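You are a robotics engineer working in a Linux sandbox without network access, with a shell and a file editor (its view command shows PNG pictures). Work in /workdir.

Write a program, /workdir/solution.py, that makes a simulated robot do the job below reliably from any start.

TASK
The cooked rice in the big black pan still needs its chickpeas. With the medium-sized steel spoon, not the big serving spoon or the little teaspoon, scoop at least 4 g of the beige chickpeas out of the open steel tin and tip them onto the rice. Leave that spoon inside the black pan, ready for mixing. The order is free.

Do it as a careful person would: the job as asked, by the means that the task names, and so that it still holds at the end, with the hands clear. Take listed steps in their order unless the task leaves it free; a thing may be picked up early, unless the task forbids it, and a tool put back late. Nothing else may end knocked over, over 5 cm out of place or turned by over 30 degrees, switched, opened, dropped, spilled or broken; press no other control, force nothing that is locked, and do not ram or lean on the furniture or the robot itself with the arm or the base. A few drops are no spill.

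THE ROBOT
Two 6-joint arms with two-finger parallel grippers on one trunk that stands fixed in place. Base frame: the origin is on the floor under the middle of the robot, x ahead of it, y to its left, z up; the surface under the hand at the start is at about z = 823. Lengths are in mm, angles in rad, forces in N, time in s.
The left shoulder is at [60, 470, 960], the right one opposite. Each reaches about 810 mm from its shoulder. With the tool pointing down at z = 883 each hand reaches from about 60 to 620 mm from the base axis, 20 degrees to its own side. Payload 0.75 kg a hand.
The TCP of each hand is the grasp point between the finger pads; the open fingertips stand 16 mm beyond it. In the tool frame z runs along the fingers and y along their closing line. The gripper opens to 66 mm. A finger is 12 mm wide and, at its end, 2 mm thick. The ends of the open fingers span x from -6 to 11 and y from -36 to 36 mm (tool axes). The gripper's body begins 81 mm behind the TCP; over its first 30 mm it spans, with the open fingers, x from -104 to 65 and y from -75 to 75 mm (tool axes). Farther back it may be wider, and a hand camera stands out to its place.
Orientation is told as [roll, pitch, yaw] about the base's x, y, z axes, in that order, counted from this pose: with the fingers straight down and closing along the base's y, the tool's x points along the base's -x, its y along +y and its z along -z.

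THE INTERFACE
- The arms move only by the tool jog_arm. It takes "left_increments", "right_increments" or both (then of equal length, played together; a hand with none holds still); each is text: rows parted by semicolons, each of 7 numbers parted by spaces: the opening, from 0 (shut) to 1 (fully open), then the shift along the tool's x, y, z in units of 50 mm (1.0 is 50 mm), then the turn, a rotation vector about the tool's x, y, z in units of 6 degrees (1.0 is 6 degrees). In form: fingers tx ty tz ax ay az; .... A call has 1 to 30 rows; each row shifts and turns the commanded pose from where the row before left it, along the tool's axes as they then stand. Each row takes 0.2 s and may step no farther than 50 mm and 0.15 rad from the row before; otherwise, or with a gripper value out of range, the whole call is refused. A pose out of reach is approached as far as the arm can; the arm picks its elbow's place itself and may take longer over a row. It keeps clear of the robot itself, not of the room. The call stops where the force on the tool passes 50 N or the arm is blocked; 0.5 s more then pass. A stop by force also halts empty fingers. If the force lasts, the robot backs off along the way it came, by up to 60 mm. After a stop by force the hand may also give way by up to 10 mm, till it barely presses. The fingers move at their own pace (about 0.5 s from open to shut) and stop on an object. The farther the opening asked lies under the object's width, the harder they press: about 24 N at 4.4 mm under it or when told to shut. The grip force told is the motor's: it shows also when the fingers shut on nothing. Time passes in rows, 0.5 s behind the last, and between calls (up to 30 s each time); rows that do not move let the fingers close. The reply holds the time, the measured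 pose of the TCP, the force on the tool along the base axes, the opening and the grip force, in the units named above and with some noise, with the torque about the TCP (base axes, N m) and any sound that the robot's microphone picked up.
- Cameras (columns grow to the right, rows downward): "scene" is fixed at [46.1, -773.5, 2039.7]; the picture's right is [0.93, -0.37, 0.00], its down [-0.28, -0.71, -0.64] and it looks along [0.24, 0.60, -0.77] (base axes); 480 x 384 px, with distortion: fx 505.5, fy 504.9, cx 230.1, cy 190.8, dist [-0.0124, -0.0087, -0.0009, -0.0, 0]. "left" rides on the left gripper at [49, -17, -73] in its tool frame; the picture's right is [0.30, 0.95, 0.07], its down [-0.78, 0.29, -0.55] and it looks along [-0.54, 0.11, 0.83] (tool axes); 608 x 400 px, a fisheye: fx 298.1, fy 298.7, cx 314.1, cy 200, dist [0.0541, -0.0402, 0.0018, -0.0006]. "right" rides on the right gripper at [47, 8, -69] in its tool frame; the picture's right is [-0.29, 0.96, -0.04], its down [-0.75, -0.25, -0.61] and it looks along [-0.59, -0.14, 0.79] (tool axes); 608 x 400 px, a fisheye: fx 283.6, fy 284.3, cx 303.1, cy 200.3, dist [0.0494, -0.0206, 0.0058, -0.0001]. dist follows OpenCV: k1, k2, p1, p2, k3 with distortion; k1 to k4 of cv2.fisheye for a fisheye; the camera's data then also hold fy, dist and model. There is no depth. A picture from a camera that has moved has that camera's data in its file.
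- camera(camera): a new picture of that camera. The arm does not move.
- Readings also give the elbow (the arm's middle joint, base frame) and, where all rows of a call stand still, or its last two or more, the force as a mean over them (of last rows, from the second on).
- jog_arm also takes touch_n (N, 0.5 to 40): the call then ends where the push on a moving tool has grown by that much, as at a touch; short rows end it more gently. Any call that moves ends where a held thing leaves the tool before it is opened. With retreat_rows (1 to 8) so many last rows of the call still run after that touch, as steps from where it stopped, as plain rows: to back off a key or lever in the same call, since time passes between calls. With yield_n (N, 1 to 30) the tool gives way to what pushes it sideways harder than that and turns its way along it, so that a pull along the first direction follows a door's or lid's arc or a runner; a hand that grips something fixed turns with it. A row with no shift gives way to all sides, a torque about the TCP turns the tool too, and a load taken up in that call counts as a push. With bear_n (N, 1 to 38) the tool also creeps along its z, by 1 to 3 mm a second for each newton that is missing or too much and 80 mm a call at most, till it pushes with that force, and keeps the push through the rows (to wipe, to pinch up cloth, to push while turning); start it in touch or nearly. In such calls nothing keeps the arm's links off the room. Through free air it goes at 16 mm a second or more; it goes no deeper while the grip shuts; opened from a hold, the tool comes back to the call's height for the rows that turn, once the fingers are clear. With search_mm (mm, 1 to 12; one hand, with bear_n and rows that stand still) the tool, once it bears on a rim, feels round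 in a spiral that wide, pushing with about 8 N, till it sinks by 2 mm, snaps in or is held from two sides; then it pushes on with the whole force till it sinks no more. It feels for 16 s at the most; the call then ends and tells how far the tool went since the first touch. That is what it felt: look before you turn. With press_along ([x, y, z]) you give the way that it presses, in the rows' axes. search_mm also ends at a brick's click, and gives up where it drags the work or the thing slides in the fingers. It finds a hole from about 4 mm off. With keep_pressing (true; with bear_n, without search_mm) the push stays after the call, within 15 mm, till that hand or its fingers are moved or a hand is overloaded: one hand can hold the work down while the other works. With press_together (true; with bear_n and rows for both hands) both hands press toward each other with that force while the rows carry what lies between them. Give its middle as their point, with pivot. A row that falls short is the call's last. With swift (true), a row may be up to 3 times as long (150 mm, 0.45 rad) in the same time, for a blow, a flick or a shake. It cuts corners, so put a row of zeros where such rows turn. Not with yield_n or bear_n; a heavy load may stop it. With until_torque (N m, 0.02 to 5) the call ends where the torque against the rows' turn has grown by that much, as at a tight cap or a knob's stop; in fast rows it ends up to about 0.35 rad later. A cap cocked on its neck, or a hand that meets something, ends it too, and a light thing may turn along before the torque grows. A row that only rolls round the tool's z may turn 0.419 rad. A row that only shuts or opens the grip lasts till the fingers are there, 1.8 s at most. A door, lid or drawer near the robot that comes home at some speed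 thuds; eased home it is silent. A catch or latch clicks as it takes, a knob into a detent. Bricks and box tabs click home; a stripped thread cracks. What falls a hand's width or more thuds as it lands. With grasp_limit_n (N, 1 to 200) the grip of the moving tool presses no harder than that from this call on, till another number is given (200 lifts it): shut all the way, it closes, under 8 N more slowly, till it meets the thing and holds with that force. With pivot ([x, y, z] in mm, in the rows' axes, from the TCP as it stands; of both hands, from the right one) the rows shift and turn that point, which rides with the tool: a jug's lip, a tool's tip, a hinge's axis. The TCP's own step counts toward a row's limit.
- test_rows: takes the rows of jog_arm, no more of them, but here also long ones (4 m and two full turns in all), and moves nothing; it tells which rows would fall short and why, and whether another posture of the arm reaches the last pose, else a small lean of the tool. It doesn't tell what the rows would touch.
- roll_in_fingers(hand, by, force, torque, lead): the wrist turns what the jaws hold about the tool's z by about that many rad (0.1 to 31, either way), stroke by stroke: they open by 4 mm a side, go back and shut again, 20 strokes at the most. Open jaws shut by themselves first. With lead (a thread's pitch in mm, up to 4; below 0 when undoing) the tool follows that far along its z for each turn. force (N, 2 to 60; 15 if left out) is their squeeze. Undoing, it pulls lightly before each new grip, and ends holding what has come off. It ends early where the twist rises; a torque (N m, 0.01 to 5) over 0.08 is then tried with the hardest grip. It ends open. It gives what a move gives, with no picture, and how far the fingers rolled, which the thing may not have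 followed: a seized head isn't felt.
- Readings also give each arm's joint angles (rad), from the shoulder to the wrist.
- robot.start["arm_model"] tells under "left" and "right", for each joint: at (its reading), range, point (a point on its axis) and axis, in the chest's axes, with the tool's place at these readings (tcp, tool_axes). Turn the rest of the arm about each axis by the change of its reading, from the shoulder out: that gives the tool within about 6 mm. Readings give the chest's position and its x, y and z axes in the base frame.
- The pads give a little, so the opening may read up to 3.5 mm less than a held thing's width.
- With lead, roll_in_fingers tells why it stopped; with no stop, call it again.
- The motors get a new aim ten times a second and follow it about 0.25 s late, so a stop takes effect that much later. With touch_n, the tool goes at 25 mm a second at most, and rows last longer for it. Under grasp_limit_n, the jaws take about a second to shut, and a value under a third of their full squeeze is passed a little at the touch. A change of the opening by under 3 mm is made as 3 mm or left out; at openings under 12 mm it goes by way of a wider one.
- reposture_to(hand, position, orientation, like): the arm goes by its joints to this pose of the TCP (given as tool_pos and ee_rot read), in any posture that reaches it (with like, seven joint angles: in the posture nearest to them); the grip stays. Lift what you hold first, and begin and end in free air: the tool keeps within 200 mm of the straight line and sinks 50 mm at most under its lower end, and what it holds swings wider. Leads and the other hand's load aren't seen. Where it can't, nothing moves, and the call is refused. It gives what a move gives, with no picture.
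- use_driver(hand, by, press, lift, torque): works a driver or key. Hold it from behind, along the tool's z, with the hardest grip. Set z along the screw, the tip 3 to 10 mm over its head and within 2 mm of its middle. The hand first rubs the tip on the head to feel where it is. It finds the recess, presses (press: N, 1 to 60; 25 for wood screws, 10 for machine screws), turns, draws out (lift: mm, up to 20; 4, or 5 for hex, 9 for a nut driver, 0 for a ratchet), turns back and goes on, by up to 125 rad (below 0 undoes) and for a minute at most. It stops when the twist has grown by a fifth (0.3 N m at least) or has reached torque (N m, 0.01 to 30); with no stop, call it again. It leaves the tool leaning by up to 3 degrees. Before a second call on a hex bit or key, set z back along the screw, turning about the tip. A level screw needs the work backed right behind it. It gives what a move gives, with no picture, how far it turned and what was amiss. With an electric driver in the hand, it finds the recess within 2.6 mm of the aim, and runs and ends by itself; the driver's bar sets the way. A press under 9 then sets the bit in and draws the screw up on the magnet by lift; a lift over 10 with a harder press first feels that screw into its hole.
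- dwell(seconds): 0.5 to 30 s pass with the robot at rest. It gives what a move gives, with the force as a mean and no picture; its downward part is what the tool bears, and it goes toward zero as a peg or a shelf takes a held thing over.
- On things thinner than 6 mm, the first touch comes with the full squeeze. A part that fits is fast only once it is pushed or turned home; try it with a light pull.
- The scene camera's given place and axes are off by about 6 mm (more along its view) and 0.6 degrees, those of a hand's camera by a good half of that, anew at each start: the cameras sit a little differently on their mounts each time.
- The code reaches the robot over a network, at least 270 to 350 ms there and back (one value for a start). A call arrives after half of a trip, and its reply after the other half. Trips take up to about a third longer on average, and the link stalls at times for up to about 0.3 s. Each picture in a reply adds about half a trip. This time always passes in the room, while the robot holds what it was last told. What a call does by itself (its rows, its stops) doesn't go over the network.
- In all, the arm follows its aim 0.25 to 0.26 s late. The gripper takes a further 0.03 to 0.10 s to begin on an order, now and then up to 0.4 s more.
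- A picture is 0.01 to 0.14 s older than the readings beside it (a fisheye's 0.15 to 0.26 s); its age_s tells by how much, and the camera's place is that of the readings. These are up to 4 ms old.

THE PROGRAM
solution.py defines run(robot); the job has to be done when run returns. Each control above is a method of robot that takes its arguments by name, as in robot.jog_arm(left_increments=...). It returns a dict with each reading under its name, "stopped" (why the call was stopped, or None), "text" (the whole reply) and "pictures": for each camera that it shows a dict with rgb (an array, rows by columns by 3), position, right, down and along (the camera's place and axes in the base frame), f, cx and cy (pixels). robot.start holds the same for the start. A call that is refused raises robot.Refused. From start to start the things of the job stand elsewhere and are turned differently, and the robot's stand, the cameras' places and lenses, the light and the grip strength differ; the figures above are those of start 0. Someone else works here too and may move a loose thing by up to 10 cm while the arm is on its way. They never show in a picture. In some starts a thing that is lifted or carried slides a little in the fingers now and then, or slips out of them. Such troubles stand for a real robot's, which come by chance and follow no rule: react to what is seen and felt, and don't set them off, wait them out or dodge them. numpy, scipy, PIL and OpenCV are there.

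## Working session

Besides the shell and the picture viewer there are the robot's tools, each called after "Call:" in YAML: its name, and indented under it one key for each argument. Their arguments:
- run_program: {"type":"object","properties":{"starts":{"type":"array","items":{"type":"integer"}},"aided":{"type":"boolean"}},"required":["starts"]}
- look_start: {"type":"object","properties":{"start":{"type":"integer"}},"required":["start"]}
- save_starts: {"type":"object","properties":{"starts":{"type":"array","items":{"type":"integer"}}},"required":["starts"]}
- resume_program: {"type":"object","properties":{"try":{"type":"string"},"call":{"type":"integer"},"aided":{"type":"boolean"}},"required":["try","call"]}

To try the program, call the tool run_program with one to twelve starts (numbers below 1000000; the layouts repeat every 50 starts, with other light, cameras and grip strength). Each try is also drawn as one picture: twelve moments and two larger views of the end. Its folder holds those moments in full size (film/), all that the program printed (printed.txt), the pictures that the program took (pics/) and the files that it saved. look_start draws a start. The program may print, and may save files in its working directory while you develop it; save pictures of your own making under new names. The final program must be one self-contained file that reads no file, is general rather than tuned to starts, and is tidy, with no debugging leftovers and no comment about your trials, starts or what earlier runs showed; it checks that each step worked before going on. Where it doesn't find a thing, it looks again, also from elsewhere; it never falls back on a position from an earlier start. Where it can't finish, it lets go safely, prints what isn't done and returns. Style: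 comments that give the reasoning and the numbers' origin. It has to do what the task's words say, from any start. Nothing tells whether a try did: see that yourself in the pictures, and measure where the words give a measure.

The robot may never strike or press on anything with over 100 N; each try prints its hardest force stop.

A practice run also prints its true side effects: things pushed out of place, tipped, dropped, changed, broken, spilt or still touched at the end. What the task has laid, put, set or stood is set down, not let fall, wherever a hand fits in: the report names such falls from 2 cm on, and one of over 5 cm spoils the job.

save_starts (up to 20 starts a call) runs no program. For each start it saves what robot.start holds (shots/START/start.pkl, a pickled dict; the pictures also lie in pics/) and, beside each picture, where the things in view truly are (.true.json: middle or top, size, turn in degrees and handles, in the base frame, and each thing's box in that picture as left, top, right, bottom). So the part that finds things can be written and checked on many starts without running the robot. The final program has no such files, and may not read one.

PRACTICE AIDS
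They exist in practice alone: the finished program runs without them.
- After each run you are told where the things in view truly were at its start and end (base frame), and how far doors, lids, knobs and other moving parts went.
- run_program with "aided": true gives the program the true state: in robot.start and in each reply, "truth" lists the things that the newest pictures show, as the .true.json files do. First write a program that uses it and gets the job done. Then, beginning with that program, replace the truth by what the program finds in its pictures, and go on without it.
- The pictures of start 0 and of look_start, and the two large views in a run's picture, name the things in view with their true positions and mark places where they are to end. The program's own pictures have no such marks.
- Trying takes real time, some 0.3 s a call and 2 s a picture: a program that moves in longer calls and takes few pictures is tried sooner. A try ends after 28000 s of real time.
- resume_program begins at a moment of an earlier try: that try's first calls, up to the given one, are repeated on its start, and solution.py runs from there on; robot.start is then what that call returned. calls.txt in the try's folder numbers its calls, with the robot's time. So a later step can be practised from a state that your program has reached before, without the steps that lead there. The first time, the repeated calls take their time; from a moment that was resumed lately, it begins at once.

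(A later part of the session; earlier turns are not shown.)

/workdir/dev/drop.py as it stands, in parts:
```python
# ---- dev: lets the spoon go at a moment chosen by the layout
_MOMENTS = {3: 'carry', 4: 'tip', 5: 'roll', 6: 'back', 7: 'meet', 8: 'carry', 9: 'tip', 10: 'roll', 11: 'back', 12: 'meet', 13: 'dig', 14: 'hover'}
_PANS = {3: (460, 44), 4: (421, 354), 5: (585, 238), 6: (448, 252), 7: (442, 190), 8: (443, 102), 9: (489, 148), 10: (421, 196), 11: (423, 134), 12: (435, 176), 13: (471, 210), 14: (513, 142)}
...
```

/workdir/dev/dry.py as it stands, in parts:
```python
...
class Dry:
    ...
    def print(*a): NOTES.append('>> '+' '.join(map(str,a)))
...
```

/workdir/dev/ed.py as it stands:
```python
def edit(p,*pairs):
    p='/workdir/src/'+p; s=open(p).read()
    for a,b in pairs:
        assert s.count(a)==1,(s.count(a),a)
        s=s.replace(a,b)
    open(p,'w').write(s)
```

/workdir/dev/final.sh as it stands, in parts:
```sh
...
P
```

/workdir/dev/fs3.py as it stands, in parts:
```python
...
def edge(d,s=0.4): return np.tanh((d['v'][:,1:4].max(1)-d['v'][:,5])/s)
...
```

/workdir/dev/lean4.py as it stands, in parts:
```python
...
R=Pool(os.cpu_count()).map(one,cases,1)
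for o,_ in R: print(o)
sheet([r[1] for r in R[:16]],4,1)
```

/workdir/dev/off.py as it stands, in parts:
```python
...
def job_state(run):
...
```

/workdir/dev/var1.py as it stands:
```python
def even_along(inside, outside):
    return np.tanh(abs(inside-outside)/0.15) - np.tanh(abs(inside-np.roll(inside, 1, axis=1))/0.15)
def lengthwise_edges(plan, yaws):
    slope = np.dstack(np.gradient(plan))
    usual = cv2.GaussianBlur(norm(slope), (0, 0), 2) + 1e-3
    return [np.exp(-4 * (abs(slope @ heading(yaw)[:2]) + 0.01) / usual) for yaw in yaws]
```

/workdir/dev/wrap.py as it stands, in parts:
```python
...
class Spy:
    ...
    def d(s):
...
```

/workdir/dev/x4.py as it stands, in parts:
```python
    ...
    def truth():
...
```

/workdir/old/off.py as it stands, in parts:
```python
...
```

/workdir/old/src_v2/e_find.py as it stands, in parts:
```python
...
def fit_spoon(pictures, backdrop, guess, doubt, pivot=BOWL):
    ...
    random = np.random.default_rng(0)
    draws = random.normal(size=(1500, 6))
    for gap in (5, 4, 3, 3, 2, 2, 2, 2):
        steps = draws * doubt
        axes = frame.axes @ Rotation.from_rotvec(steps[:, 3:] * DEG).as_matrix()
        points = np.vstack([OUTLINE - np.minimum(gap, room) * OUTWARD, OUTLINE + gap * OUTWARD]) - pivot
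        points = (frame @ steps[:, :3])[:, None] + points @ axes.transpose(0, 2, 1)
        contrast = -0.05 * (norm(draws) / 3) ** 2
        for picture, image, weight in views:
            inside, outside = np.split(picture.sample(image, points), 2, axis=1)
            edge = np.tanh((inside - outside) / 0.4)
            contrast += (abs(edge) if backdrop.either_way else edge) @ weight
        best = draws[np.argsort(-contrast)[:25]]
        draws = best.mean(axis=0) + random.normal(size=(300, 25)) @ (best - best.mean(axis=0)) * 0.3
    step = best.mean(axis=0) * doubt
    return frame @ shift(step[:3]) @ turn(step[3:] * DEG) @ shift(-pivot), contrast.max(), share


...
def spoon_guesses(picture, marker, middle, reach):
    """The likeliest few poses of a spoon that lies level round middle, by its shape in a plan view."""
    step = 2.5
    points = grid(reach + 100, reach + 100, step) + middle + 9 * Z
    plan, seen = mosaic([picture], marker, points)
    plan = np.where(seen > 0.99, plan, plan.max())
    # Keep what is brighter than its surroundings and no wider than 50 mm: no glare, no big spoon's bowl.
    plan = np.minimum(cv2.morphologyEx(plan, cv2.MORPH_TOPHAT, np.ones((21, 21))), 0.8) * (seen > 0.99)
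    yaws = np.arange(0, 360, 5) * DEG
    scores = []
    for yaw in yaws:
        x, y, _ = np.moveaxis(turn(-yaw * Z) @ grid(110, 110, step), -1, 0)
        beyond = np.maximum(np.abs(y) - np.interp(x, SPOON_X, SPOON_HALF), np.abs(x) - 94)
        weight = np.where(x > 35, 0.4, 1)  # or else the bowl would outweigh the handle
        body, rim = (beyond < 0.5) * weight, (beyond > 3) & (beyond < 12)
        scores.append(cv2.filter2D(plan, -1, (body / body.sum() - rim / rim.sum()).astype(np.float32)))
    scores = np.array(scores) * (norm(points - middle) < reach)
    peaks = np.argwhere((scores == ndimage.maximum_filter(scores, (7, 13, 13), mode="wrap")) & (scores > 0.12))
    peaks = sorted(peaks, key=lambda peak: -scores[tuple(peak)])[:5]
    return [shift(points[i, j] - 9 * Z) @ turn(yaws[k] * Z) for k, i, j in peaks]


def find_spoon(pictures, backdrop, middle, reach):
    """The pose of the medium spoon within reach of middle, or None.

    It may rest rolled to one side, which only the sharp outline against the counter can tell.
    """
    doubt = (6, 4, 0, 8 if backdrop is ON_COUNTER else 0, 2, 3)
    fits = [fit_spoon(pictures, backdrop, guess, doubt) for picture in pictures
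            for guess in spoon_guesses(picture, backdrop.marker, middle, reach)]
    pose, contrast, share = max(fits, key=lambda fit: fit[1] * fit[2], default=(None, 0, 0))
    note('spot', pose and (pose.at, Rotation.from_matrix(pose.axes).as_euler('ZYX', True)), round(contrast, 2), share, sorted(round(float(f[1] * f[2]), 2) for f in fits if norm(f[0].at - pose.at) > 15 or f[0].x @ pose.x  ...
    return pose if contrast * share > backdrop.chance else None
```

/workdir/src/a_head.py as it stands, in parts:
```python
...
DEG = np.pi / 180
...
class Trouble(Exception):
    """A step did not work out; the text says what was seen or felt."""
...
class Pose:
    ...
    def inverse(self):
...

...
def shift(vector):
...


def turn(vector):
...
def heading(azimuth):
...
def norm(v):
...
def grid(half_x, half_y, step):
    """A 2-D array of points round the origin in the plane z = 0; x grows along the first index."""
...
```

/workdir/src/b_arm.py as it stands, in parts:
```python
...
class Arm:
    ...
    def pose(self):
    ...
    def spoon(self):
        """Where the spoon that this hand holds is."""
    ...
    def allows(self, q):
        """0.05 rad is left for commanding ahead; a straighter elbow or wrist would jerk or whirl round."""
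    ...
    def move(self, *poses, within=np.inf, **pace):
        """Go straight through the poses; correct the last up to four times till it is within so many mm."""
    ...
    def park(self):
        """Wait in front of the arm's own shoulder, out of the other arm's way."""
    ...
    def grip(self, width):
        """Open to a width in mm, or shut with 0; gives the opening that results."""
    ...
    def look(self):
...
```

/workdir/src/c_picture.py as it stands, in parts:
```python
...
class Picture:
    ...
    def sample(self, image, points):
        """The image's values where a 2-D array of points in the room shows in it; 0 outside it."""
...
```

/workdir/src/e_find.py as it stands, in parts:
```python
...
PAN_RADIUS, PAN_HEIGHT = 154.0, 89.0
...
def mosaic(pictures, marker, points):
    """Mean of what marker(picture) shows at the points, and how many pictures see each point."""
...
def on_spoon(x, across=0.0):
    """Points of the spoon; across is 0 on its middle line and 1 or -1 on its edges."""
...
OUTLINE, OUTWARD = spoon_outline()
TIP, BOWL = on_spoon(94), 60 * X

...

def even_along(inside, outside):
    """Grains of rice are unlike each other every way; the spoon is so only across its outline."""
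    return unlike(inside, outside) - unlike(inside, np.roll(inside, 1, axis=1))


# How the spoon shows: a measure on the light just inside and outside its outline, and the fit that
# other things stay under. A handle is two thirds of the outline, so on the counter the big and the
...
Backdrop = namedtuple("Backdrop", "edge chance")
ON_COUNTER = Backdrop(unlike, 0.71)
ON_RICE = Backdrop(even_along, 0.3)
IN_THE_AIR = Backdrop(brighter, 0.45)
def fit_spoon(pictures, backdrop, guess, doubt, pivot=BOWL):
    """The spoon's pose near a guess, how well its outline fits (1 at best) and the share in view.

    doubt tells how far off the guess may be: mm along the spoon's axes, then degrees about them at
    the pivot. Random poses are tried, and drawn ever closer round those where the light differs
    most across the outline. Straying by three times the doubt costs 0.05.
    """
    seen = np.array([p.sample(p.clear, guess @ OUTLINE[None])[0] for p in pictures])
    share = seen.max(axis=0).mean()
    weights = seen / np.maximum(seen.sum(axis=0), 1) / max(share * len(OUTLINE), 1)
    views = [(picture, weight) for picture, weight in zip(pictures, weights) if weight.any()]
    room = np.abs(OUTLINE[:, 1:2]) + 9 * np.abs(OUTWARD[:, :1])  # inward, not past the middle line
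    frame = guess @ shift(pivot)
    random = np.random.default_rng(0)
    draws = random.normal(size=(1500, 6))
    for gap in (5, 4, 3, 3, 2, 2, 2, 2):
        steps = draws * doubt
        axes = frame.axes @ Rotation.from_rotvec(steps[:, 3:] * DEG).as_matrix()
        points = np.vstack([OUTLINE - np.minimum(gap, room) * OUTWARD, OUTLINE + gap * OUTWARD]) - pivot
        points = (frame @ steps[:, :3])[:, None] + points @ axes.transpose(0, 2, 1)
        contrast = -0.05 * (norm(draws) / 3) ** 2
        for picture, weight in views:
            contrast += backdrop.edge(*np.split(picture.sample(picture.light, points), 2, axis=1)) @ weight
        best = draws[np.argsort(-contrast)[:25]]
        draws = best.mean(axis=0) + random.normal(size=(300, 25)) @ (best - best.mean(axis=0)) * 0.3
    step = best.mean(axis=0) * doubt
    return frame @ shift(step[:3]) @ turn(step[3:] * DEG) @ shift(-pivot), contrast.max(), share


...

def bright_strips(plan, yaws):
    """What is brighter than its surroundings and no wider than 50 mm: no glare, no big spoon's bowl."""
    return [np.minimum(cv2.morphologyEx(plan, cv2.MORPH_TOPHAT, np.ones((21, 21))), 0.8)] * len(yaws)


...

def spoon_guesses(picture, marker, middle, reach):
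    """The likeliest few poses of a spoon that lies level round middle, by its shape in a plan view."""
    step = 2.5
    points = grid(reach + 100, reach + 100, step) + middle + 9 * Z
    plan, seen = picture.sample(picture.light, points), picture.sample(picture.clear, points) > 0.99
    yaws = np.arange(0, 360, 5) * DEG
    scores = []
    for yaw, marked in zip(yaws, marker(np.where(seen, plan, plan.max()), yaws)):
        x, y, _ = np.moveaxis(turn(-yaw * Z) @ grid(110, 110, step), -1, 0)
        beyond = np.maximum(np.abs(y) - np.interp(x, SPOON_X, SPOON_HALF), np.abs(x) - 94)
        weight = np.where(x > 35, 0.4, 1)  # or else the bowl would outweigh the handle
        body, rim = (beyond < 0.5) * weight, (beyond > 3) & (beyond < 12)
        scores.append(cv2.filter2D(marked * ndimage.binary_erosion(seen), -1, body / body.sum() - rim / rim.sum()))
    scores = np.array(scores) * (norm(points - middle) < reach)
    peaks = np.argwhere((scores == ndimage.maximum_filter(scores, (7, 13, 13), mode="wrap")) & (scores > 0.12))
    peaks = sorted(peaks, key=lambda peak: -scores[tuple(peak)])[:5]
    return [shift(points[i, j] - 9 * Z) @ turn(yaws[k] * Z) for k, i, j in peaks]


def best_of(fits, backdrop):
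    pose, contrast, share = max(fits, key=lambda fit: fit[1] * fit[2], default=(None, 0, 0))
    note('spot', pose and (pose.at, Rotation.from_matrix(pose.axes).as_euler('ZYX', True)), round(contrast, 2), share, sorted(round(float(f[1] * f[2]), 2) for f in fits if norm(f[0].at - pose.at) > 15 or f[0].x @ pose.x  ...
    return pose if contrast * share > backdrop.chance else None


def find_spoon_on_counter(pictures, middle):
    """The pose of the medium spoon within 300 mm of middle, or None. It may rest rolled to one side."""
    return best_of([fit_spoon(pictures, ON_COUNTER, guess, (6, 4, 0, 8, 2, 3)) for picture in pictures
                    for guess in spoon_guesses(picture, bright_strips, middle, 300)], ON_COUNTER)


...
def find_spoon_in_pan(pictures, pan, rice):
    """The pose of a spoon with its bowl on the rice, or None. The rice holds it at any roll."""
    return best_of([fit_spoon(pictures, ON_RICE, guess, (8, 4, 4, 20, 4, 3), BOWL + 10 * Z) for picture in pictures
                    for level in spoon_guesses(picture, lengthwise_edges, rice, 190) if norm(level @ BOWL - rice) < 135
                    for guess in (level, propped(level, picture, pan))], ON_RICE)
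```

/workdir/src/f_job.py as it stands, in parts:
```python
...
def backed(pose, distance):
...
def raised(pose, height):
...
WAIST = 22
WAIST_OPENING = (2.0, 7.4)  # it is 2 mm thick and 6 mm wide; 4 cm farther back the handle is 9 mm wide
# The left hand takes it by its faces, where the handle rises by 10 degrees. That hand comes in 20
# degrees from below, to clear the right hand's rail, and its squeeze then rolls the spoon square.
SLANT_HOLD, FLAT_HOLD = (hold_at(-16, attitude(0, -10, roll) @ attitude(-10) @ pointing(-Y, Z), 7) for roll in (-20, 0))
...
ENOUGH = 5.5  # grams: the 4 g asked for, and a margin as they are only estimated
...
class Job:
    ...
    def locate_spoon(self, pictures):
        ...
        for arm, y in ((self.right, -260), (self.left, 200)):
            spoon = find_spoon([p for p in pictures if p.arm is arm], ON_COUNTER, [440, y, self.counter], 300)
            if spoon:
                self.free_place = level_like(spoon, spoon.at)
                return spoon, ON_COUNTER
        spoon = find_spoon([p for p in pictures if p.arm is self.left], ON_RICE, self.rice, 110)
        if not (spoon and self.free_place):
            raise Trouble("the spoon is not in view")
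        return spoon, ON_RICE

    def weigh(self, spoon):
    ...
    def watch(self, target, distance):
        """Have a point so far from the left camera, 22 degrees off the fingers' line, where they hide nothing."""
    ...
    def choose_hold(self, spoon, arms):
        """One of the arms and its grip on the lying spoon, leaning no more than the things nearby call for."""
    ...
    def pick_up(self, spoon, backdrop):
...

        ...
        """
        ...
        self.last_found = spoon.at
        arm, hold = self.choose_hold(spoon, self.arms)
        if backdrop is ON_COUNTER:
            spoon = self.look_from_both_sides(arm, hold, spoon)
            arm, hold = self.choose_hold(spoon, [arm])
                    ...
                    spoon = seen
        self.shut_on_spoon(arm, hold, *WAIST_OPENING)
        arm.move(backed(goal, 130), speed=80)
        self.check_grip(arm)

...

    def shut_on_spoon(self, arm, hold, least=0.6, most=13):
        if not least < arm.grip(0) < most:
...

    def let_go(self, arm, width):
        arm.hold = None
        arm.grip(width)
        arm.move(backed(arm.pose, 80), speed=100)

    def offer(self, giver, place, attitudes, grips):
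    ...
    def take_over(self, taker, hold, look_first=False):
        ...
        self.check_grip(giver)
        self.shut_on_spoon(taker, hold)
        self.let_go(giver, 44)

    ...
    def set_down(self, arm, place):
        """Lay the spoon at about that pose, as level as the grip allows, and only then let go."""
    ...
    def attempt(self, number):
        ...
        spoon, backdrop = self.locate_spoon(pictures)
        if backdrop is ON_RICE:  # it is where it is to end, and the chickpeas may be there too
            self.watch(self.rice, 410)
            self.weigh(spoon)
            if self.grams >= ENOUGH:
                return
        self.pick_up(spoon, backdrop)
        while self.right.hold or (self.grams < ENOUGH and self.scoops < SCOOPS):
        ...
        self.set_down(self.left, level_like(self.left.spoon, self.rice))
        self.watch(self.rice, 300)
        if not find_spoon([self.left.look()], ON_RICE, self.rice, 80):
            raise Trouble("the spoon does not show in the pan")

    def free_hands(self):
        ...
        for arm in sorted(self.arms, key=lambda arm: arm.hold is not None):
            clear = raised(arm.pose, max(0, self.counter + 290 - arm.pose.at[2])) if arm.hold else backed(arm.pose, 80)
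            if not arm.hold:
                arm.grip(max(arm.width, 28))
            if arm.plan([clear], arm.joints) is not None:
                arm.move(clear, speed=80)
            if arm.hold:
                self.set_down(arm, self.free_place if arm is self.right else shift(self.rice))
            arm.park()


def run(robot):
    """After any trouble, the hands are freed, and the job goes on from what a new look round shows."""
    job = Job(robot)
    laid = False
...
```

```bash
cd /workdir && python - <<'P'
exec(open('/workdir/dev/ed.py').read())
edit('e_find.py',
("    scores = np.array(scores) * (norm(points - middle) < reach)\n","    scores = np.array(scores) * [norm(points + turn(yaw * Z) @ BOWL - middle) < reach for yaw in yaws]\n"),
("lies level round middle, by its shape in a plan view","lies level with its bowl within reach of middle"),
("spoon_guesses(picture, bright_strips, middle, 300)","spoon_guesses(picture, bright_strips, middle, 340)"),
("The pose of the medium spoon within 300 mm of middle, or None.","The pose of the medium spoon round middle, or None."),
("spoon_guesses(picture, lengthwise_edges, rice, 190) if norm(level @ BOWL - rice) < 135","spoon_guesses(picture, lengthwise_edges, rice, 120)"))
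P
sed -i 's/^for o,_ in R: print(o)/for o,_ in R:\n    if "none" not in o: print(o.replace("_start"," ").replace(" share 1.00",""))\nprint("none",[o.split("fit ")[1][:4] for o,_ in R if "none" in o])/' dev/lean4.py
python dev/lean4.py dev/var1.py 2>&1 | tail -26
```

```text
053 503 drop 5 fit 0.23 others [0.12, 0.12] c[ 8.6 -0.9  9.8] h[-17.9  -3.3   7.5] ang[96. 41. 52.] tilt 94
053 504 drop 4 fit 0.47 others [0.45, 0.46] c[-2.   2.4  7.3] h[-28.    1.4   5.6] ang[45. 26. -9.] tilt 23
053 505 drop 3 fit 0.27 others [0.17, 0.18] c[-0.4  2.   8.4] h[-27.2   0.4   7.4] ang[30. 39. 11.] tilt 47
053 506 drop 4 fit 0.27 share 0.99 others [0.23, 0.26] c[-14.2   2.6  22. ] h[-34.6   7.2  39.2] ang[-12.   1.  -8.] tilt 41
053 507 drop 5 fit 0.40 others [0.16, 0.17] c[4.  0.7 7.5] h[-22.6   2.    8.6] ang[81.  3. 15.] tilt 12
053 508 drop 5 fit 0.46 others [0.32, 0.36] c[3.6 1.2 8.5] h[-22.7   0.1   6. ] ang[30. 46. -0.] tilt 42
053 509 drop 4 fit 0.21 others [0.05, 0.17] c[97.9 81.1 -0.5] h[107.4  56.1   2. ] ang[-66.   2.   5.] tilt 17
053 510 drop 6 fit 0.48 others [0.35, 0.39] c[-0.5  0.6  8.5] h[-26.8  -0.8   7.3] ang[47. 23.  3.] tilt 20
053 511 drop 5 fit 0.29 others [0.25, 0.27] c[-14.1  -0.7   3.2] h[-40.4  -0.4   3.9] ang[24. 28. -4.] tilt 31
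053 512 drop 6 fit 0.31 others [0.06, 0.08] c[-0.9  1.4  8.4] h[-28.1   1.6   7.8] ang[54. -3.  2.] tilt 9
053 513 drop 4 fit 0.14 share 0.99 others [0.07, 0.11] c[142.6 -63.7 -16. ] h[123.3 -80.8 -10.6] ang[131. -14.  -1.] tilt 18
053 514 drop 4 fit 0.12 others [0.05, 0.09] c[-31.4 270.1  83.1] h[-27.6 279.5 106.8] ang[124.  -2.  -5.] tilt 64
047 133 round 2 fit 0.21 share 0.93 others [0.14, 0.19] c[134.6 125.2 -18.2] h[158.1 134.9 -25. ] ang[-55.   2.   9.] tilt 38
048 57 end 1 fit 0.12 share 0.88 others [0.09, 0.1] c[121. -53.  76.] h[109.4 -30.2  69.2] ang[119.  46. -10.] tilt 3
048 58 end 1 fit 0.15 share 0.90 others [0.09, 0.11] c[127.1 -53.4  -2.6] h[121.  -27.9   0.5] ang[114.  -3.  -6.] tilt 4
048 59 end 1 fit 0.26 share 0.90 others [0.2, 0.22] c[158.6  66.9 -15.8] h[182.1  56.2 -13.7] ang[-93.  -2.  20.] tilt 5
none ['0.12', '0.29', '0.18', '0.09', '0.16', '0.16', '0.22', '0.31']
```

```bash
cd /workdir && python - <<'P'
p='/workdir/src/e_find.py'; s=open(p).read(); old=open('/workdir/old/src_v2/e_find.py').read()
a=s.index("def bright_strips("); b=s.index("def best_of(")
g=old[old.index("def spoon_guesses("):old.index("def find_spoon(")]
g=g.replace("def spoon_guesses(picture, marker, middle, reach):","def guesses_on_counter(picture, middle, reach):").replace("    plan, seen = mosaic([picture], marker, points)\n","    plan, seen = picture.sample(picture.light, points), picture.sample(picture.clear, points) > 0.99\n").replace("np.where(seen > 0.99, plan, plan.max())","np.where(seen, plan, plan.max())").replace("* (seen > 0.99)","* seen")
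s=s[:a]+g+'''def guesses_in_pan(picture, rice):
    """The likeliest few level poses with the bowl on the rice: the handle is a long, straight, even strip."""
    step, yaws = 2, np.arange(0, 360, 2) * DEG
    points = grid(290, 135, step)
    scores, poses = [], []
    for yaw in yaws:
        frame = shift(rice) @ turn(yaw * Z)
        plan, seen = (picture.sample(image, frame @ (points + 9 * Z)) for image in (picture.light, picture.clear))
        strip = stripiness(plan, np.roll(plan, 3, 0), np.roll(plan, 5, 1), np.roll(plan, -5, 1)) * seen
        # The mean over a handle 124 mm long is noted at its bowl, 92 mm ahead of its middle.
        score = np.roll(cv2.blur(strip, (2, 124 // step)), 92 // step, 0) * (norm(points) < 120)
        scores.append(score.max())
        poses.append(frame @ shift(points.reshape(-1, 3)[score.argmax()] - BOWL))
    peaks = scores * (scores == ndimage.maximum_filter1d(scores, 11, mode="wrap"))
    return [poses[k] for k in np.argsort(-peaks)[:4]]


'''+s[b:]
s=s.replace("spoon_guesses(picture, bright_strips, middle, 340)","guesses_on_counter(picture, middle, 300)").replace("spoon_guesses(picture, lengthwise_edges, rice, 120)","guesses_in_pan(picture, rice)").replace("(8, 4, 4, 20, 4, 3)","(10, 4, 4, 20, 5, 3)")
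a=s.index("def even_along("); b=s.index("# How the spoon shows")
s=s[:a]+'''def stripiness(here, along, *beside):
    """Near 1 where the light differs to both sides but not along; in rice it differs every way, giving 0."""
    return np.min([np.tanh(abs(here - side) / 0.2) for side in beside], axis=0) - np.tanh(abs(here - along) / 0.2)


def even_along(inside, outside):
    return stripiness(inside, np.roll(inside, 1, axis=1), outside, outside[:, OPPOSITE])


'''+s[b:]
s=s.replace("TIP, BOWL = on_spoon(94)","OPPOSITE = KDTree(OUTLINE).query(OUTLINE * [1, -1, 1])[1]  # for each point, its match on the other side\nTIP, BOWL = on_spoon(94)")
open(p,'w').write(s)
P
time python dev/lean4.py 2>&1 | tail -26
```

```text
053 503 drop 5 fit 0.03 others [-0.0, -0.0] c[-49.5  -4.7  50.8] h[-69.6  -4.   68.3] ang[103.  -6.  -7.] tilt 94
053 504 drop 4 fit 0.39 others [0.36, 0.38] c[-1.6  2.   6.5] h[-27.7   2.    6.4] ang[48. 23. -3.] tilt 23
053 505 drop 3 fit 0.14 others [0.08, 0.09] c[0.5 1.2 7.7] h[-26.3  -0.3   6.5] ang[30. 40.  9.] tilt 47
053 506 drop 4 fit 0.25 others [0.09, 0.17] c[ 0.3 -6.4 -0.7] h[-26.6  -4.2   2.2] ang[-25.  33.  -0.] tilt 41
053 507 drop 5 fit 0.29 others [0.13, 0.15] c[3.5 1.8 8.2] h[-23.1   2.6   8.9] ang[80.  5. 16.] tilt 12
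053 508 drop 5 fit 0.38 share 0.96 others [0.25, 0.27] c[ 4.1  4.7 11.4] h[-21.7   1.4   6.7] ang[23. 50. -5.] tilt 42
053 509 drop 4 fit 0.17 others [0.03, 0.07] c[1.2 1.7 8.8] h[-25.7   0.7   8.2] ang[43.  2. 23.] tilt 17
053 510 drop 6 fit 0.43 others [0.24, 0.25] c[1.  0.5 8.6] h[-25.4  -0.1   8.3] ang[49. 21.  9.] tilt 20
053 511 drop 5 fit 0.34 others [0.22, 0.24] c[-2.8 -1.3  4.8] h[-29.1  -0.7   5.2] ang[25. 29. -2.] tilt 31
053 512 drop 6 fit 0.23 others [0.09, 0.09] c[2.3 0.7 8.5] h[-25.    0.9   7.7] ang[55. -3. 12.] tilt 9
053 513 drop 4 fit 0.15 others [0.04, 0.05] c[0.9 3.5 4. ] h[-25.3   1.3   5.8] ang[166.  -2.   2.] tilt 18
053 514 drop 4 fit 0.10 others [0.07, 0.07] c[-71.  434.7 145.8] h[-64.2 441.5 169.8] ang[133.  -6. -10.] tilt 64
047 133 round 2 fit 0.14 share 0.79 others [0.06, 0.08] c[147.5 128.2 -22.4] h[170.5 138.  -30.5] ang[-56.  -0.  11.] tilt 38
048 57 end 1 fit 0.30 others [0.15, 0.16] c[ 26.7 -73.9 -88.5] h[  19.   -89.  -108.7] ang[  6.  59. -27.] tilt 3
048 58 end 1 fit 0.37 others [0.2, 0.29] c[ 20.5 111.5  -2.6] h[27.6 86.2 -0.2] ang[-86.  60. -25.] tilt 4
048 59 end 1 fit 0.35 others [0.14, 0.14] c[ 2.7  4.3 12.8] h[-23.3   3.7  12.1] ang[61. -1. -3.] tilt 5
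none ['-0.0', '0.25', '0.16', '0.16', '0.18', '0.18', '0.01', '0.23']
real	2m18.533s
user	4m14.993s
sys	0m16.087s
```

```bash
cd /workdir && sed -i 's/^sheet(.*/pickle.dump(R,open("\/tmp\/R.pkl","wb")); sheet([r[1] for r in R[12:]],4,1)/' dev/lean4.py && sed -i 's/^R=Pool/if os.environ.get("FROM"): cases=[cases[0]]*0+cases[int(os.environ["FROM"]):]\nR=Pool/; s/R\[12:\]/R[-12:]/' dev/lean4.py && FROM=12 python dev/lean4.py > /dev/null
```

```text
(no output)
```

View /tmp/m.png

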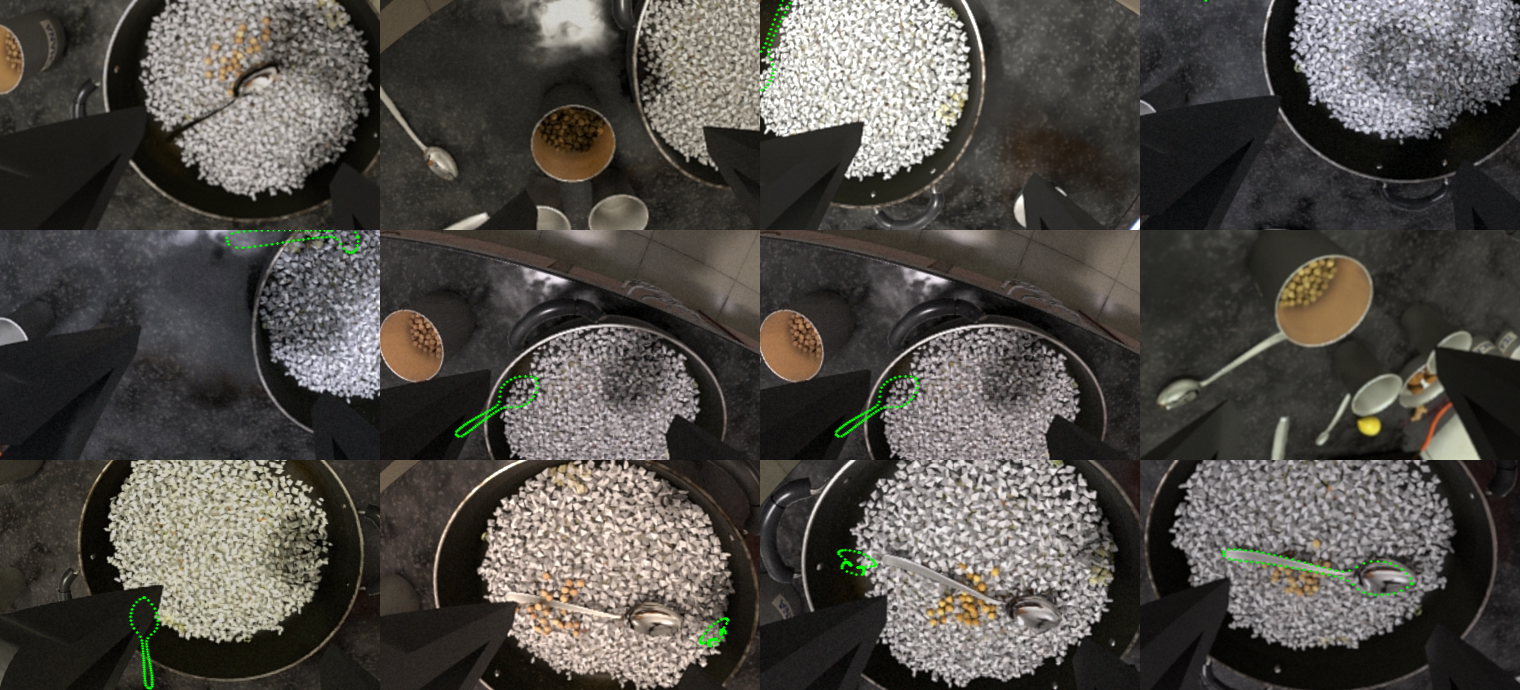

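```bash
cd /workdir && python - <<'P'
exec(open('/workdir/dev/ed.py').read())
edit('e_find.py',
("    views = [(picture, weight) for picture, weight in zip(pictures, weights) if weight.any()]\n",
 "    views = [(p, np.dstack([p.light, p.clear]), weight) for p, weight in zip(pictures, weights) if weight.any()]\n"),
('''        for picture, weight in views:
            contrast += backdrop.edge(*np.split(picture.sample(picture.light, points), 2, axis=1)) @ weight
''','''        for picture, image, weight in views:
            inside, outside = np.split(picture.sample(image, points), 2, axis=1)
            contrast += (backdrop.edge(inside[..., 0], outside[..., 0]) * inside[..., 1]) @ weight
'''),
("ON_RICE = Backdrop(even_along, 0.3)","ON_RICE = Backdrop(even_along, 0.12)"))
edit('f_job.py',
('''            spoon = find_spoon([p for p in pictures if p.arm is arm], ON_COUNTER, [440, y, self.counter], 300)
            if spoon:
''','''            spoon = find_spoon_on_counter([p for p in pictures if p.arm is arm], [440, y, self.counter])
            if spoon and norm((spoon.at - self.pan)[:2]) > PAN_RADIUS:
'''),
('''        spoon = find_spoon([p for p in pictures if p.arm is self.left], ON_RICE, self.rice, 110)
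        if not (spoon and self.free_place):
            raise Trouble("the spoon is not in view")
        return spoon, ON_RICE
''','''        spoon = self.free_place and self.spoon_in_pan()
        if not spoon:
            raise Trouble("the spoon is not in view")
        return spoon, ON_RICE

    def spoon_in_pan(self):
        """Its pose there, or None. Three views some 120 mm apart see past the fingers and tell its slope."""
        self.right.park()
        pictures = []
        for azimuth in (90, -30, -150):
            self.watch(self.rice + 70 * heading(azimuth * DEG), 300)
            pictures.append(self.left.look())
        return find_spoon_in_pan(pictures, self.pan, self.rice)

    def under_rim(self, spoon):
        return spoon is not None and (spoon @ OUTLINE)[:, 2].max() < self.pan[2]
'''),
("        arm, hold = self.choose_hold(spoon, self.arms)\n","        arm, hold = self.choose_hold(spoon, self.arms if backdrop is ON_COUNTER else [self.left])\n"),
("        self.shut_on_spoon(arm, hold, *WAIST_OPENING)\n","        self.shut_on_spoon(arm, hold, *(WAIST_OPENING if self.grams < ENOUGH else HANDLE_OPENING))\n"),
("    def shut_on_spoon(self, arm, hold, least=0.6, most=13):","    def shut_on_spoon(self, arm, hold, least, most):"),
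("        self.shut_on_spoon(taker, hold)\n","        self.shut_on_spoon(taker, hold, *HANDLE_OPENING)\n"),
("4 cm farther back the handle is 9 mm wide\n","4 cm farther back the handle is 9 mm wide\nHANDLE_OPENING = (0.6, 13.0)  # any grip on the handle, by its faces or by its edges\n"),
('''        arm.hold = None
        arm.grip(width)
        arm.move(backed(arm.pose, 80), speed=100)
''','''        """Open the fingers and back out, by 80 mm if the arm's reach allows."""
        arm.hold = None
        arm.grip(width)
        for distance in (80, 55, 30):
            if arm.plan([backed(arm.pose, distance)], arm.joints) is not None:
                return arm.move(backed(arm.pose, distance), speed=100)
'''),
('''        if backdrop is ON_RICE:  # it is where it is to end, and the chickpeas may be there too
''','''        if backdrop is ON_RICE:  # it may be where it is to end, and the chickpeas too
'''),
("            if self.grams >= ENOUGH:\n                return\n","            if self.grams >= ENOUGH and self.under_rim(spoon):\n                return\n"),
('''        self.watch(self.rice, 300)
        if not find_spoon([self.left.look()], ON_RICE, self.rice, 80):
''','''        if not self.under_rim(self.spoon_in_pan()):
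'''),
('''            clear = raised(arm.pose, max(0, self.counter + 290 - arm.pose.at[2])) if arm.hold else backed(arm.pose, 80)
            if not arm.hold:
                arm.grip(max(arm.width, 28))
            if arm.plan([clear], arm.joints) is not None:
                arm.move(clear, speed=80)
            if arm.hold:
                self.set_down(arm, self.free_place if arm is self.right else shift(self.rice))
''','''            if arm.hold:
                clear = raised(arm.pose, max(0, self.counter + 290 - arm.pose.at[2]))  # the tip comes out of the tin
                if arm.plan([clear], arm.joints) is not None:
                    arm.move(clear, speed=80)
                self.set_down(arm, self.free_place if arm is self.right else shift(self.rice))
            else:
                self.let_go(arm, max(arm.width, 28))
'''))
s=open('dev/drop.py').read().replace("13: 'dig', 14: 'hover'","13: 'back', 14: 'roll'"); open('dev/drop.py','w').write(s)
P
dev/final.sh
cat > dev/cnt.py <<'P'
# the counter finder and the hold review, new against old, on logged runs
exec(open('/workdir/dev/off.py').read())
from multiprocessing import Pool
cv2.setNumThreads(1)
N=[]
def note(*a): N.append(a)
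def one(run):
    rig,Ps=pictures(run); S=job_state(run)
    use=[p for p in Ps if p.tool.z[2]<-0.8 and p.arm.side=='right' and 'look_round' in p.tag and p.n<=Ps[22].n]
    sp=find_spoon_on_counter(use,[440,-260,S['counter']]); t=use[-1].truth['spoon']
    old=[l for l in open(f'/workdir/runs/{run}/trace.txt') if l.startswith('spot')][0].split(')) ')[1].split()[0]
    return f"{run[-3:]} {old}>{N[-1][2]:.2f}/{N[-1][4][-1]} {norm((sp.inverse@(np.array(t['centre'])+S['dev_shift']))[:2]):.0f}" if sp else run+' NONE'
print(' | '.join(Pool(2).map(one,[d.split('/')[-1] for p in sys.argv[1:] for d in sorted(glob.glob(f'/workdir/runs/{p}*'))],1)))
P
python dev/cnt.py 048 053; python dev/rev3.py 048 053 | tail -3; dev/mk.sh dev/drop.py
```

```text
once run
once __matmul__
1194 lines
133 0.78>0.77/0.55 1 | t57 0.93>0.92/0.63 1 | t58 0.92>0.91/0.57 2 | t59 0.9>0.91/0.57 2 | t61 0.92>0.92/0.61 1 | t63 0.86>0.87/0.56 2 | t64 0.9>0.90/0.61 2 | t66 0.92>0.92/0.58 0 | t74 0.86>0.85/0.55 1 | t75 0.93>0.93/0.63 1 | t76 0.92>0.92/0.6 1 | t80 0.9>0.89/0.6 1 | 503 0.91>0.90/0.61 3 | 504 0.91>0.90/0.59 2 | 505 0.89>0.88/0.59 0 | 506 0.84>0.85/0.59 0 | 507 0.91>0.90/0.63 2 | 508 0.9>0.90/0.56 1 | 509 0.87>0.87/0.55 2 | 510 0.89>0.89/0.62 1 | 511 0.91>0.91/0.61 1 | 512 0.9>0.90/0.59 1 | 513 0.87>0.88/0.55 2 | 514 0.92>0.92/0.59 2
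left [0.37, 0.56, 0.77, 0.83, 0.86]
right [0.51, 0.53, 0.57, 0.61, 0.64]
[('053_start513', 0.37), ('048_start80', 0.51), ('053_start503', 0.53), ('048_start64', 0.54), ('048_start59', 0.55), ('048_start61', 0.58)]
```

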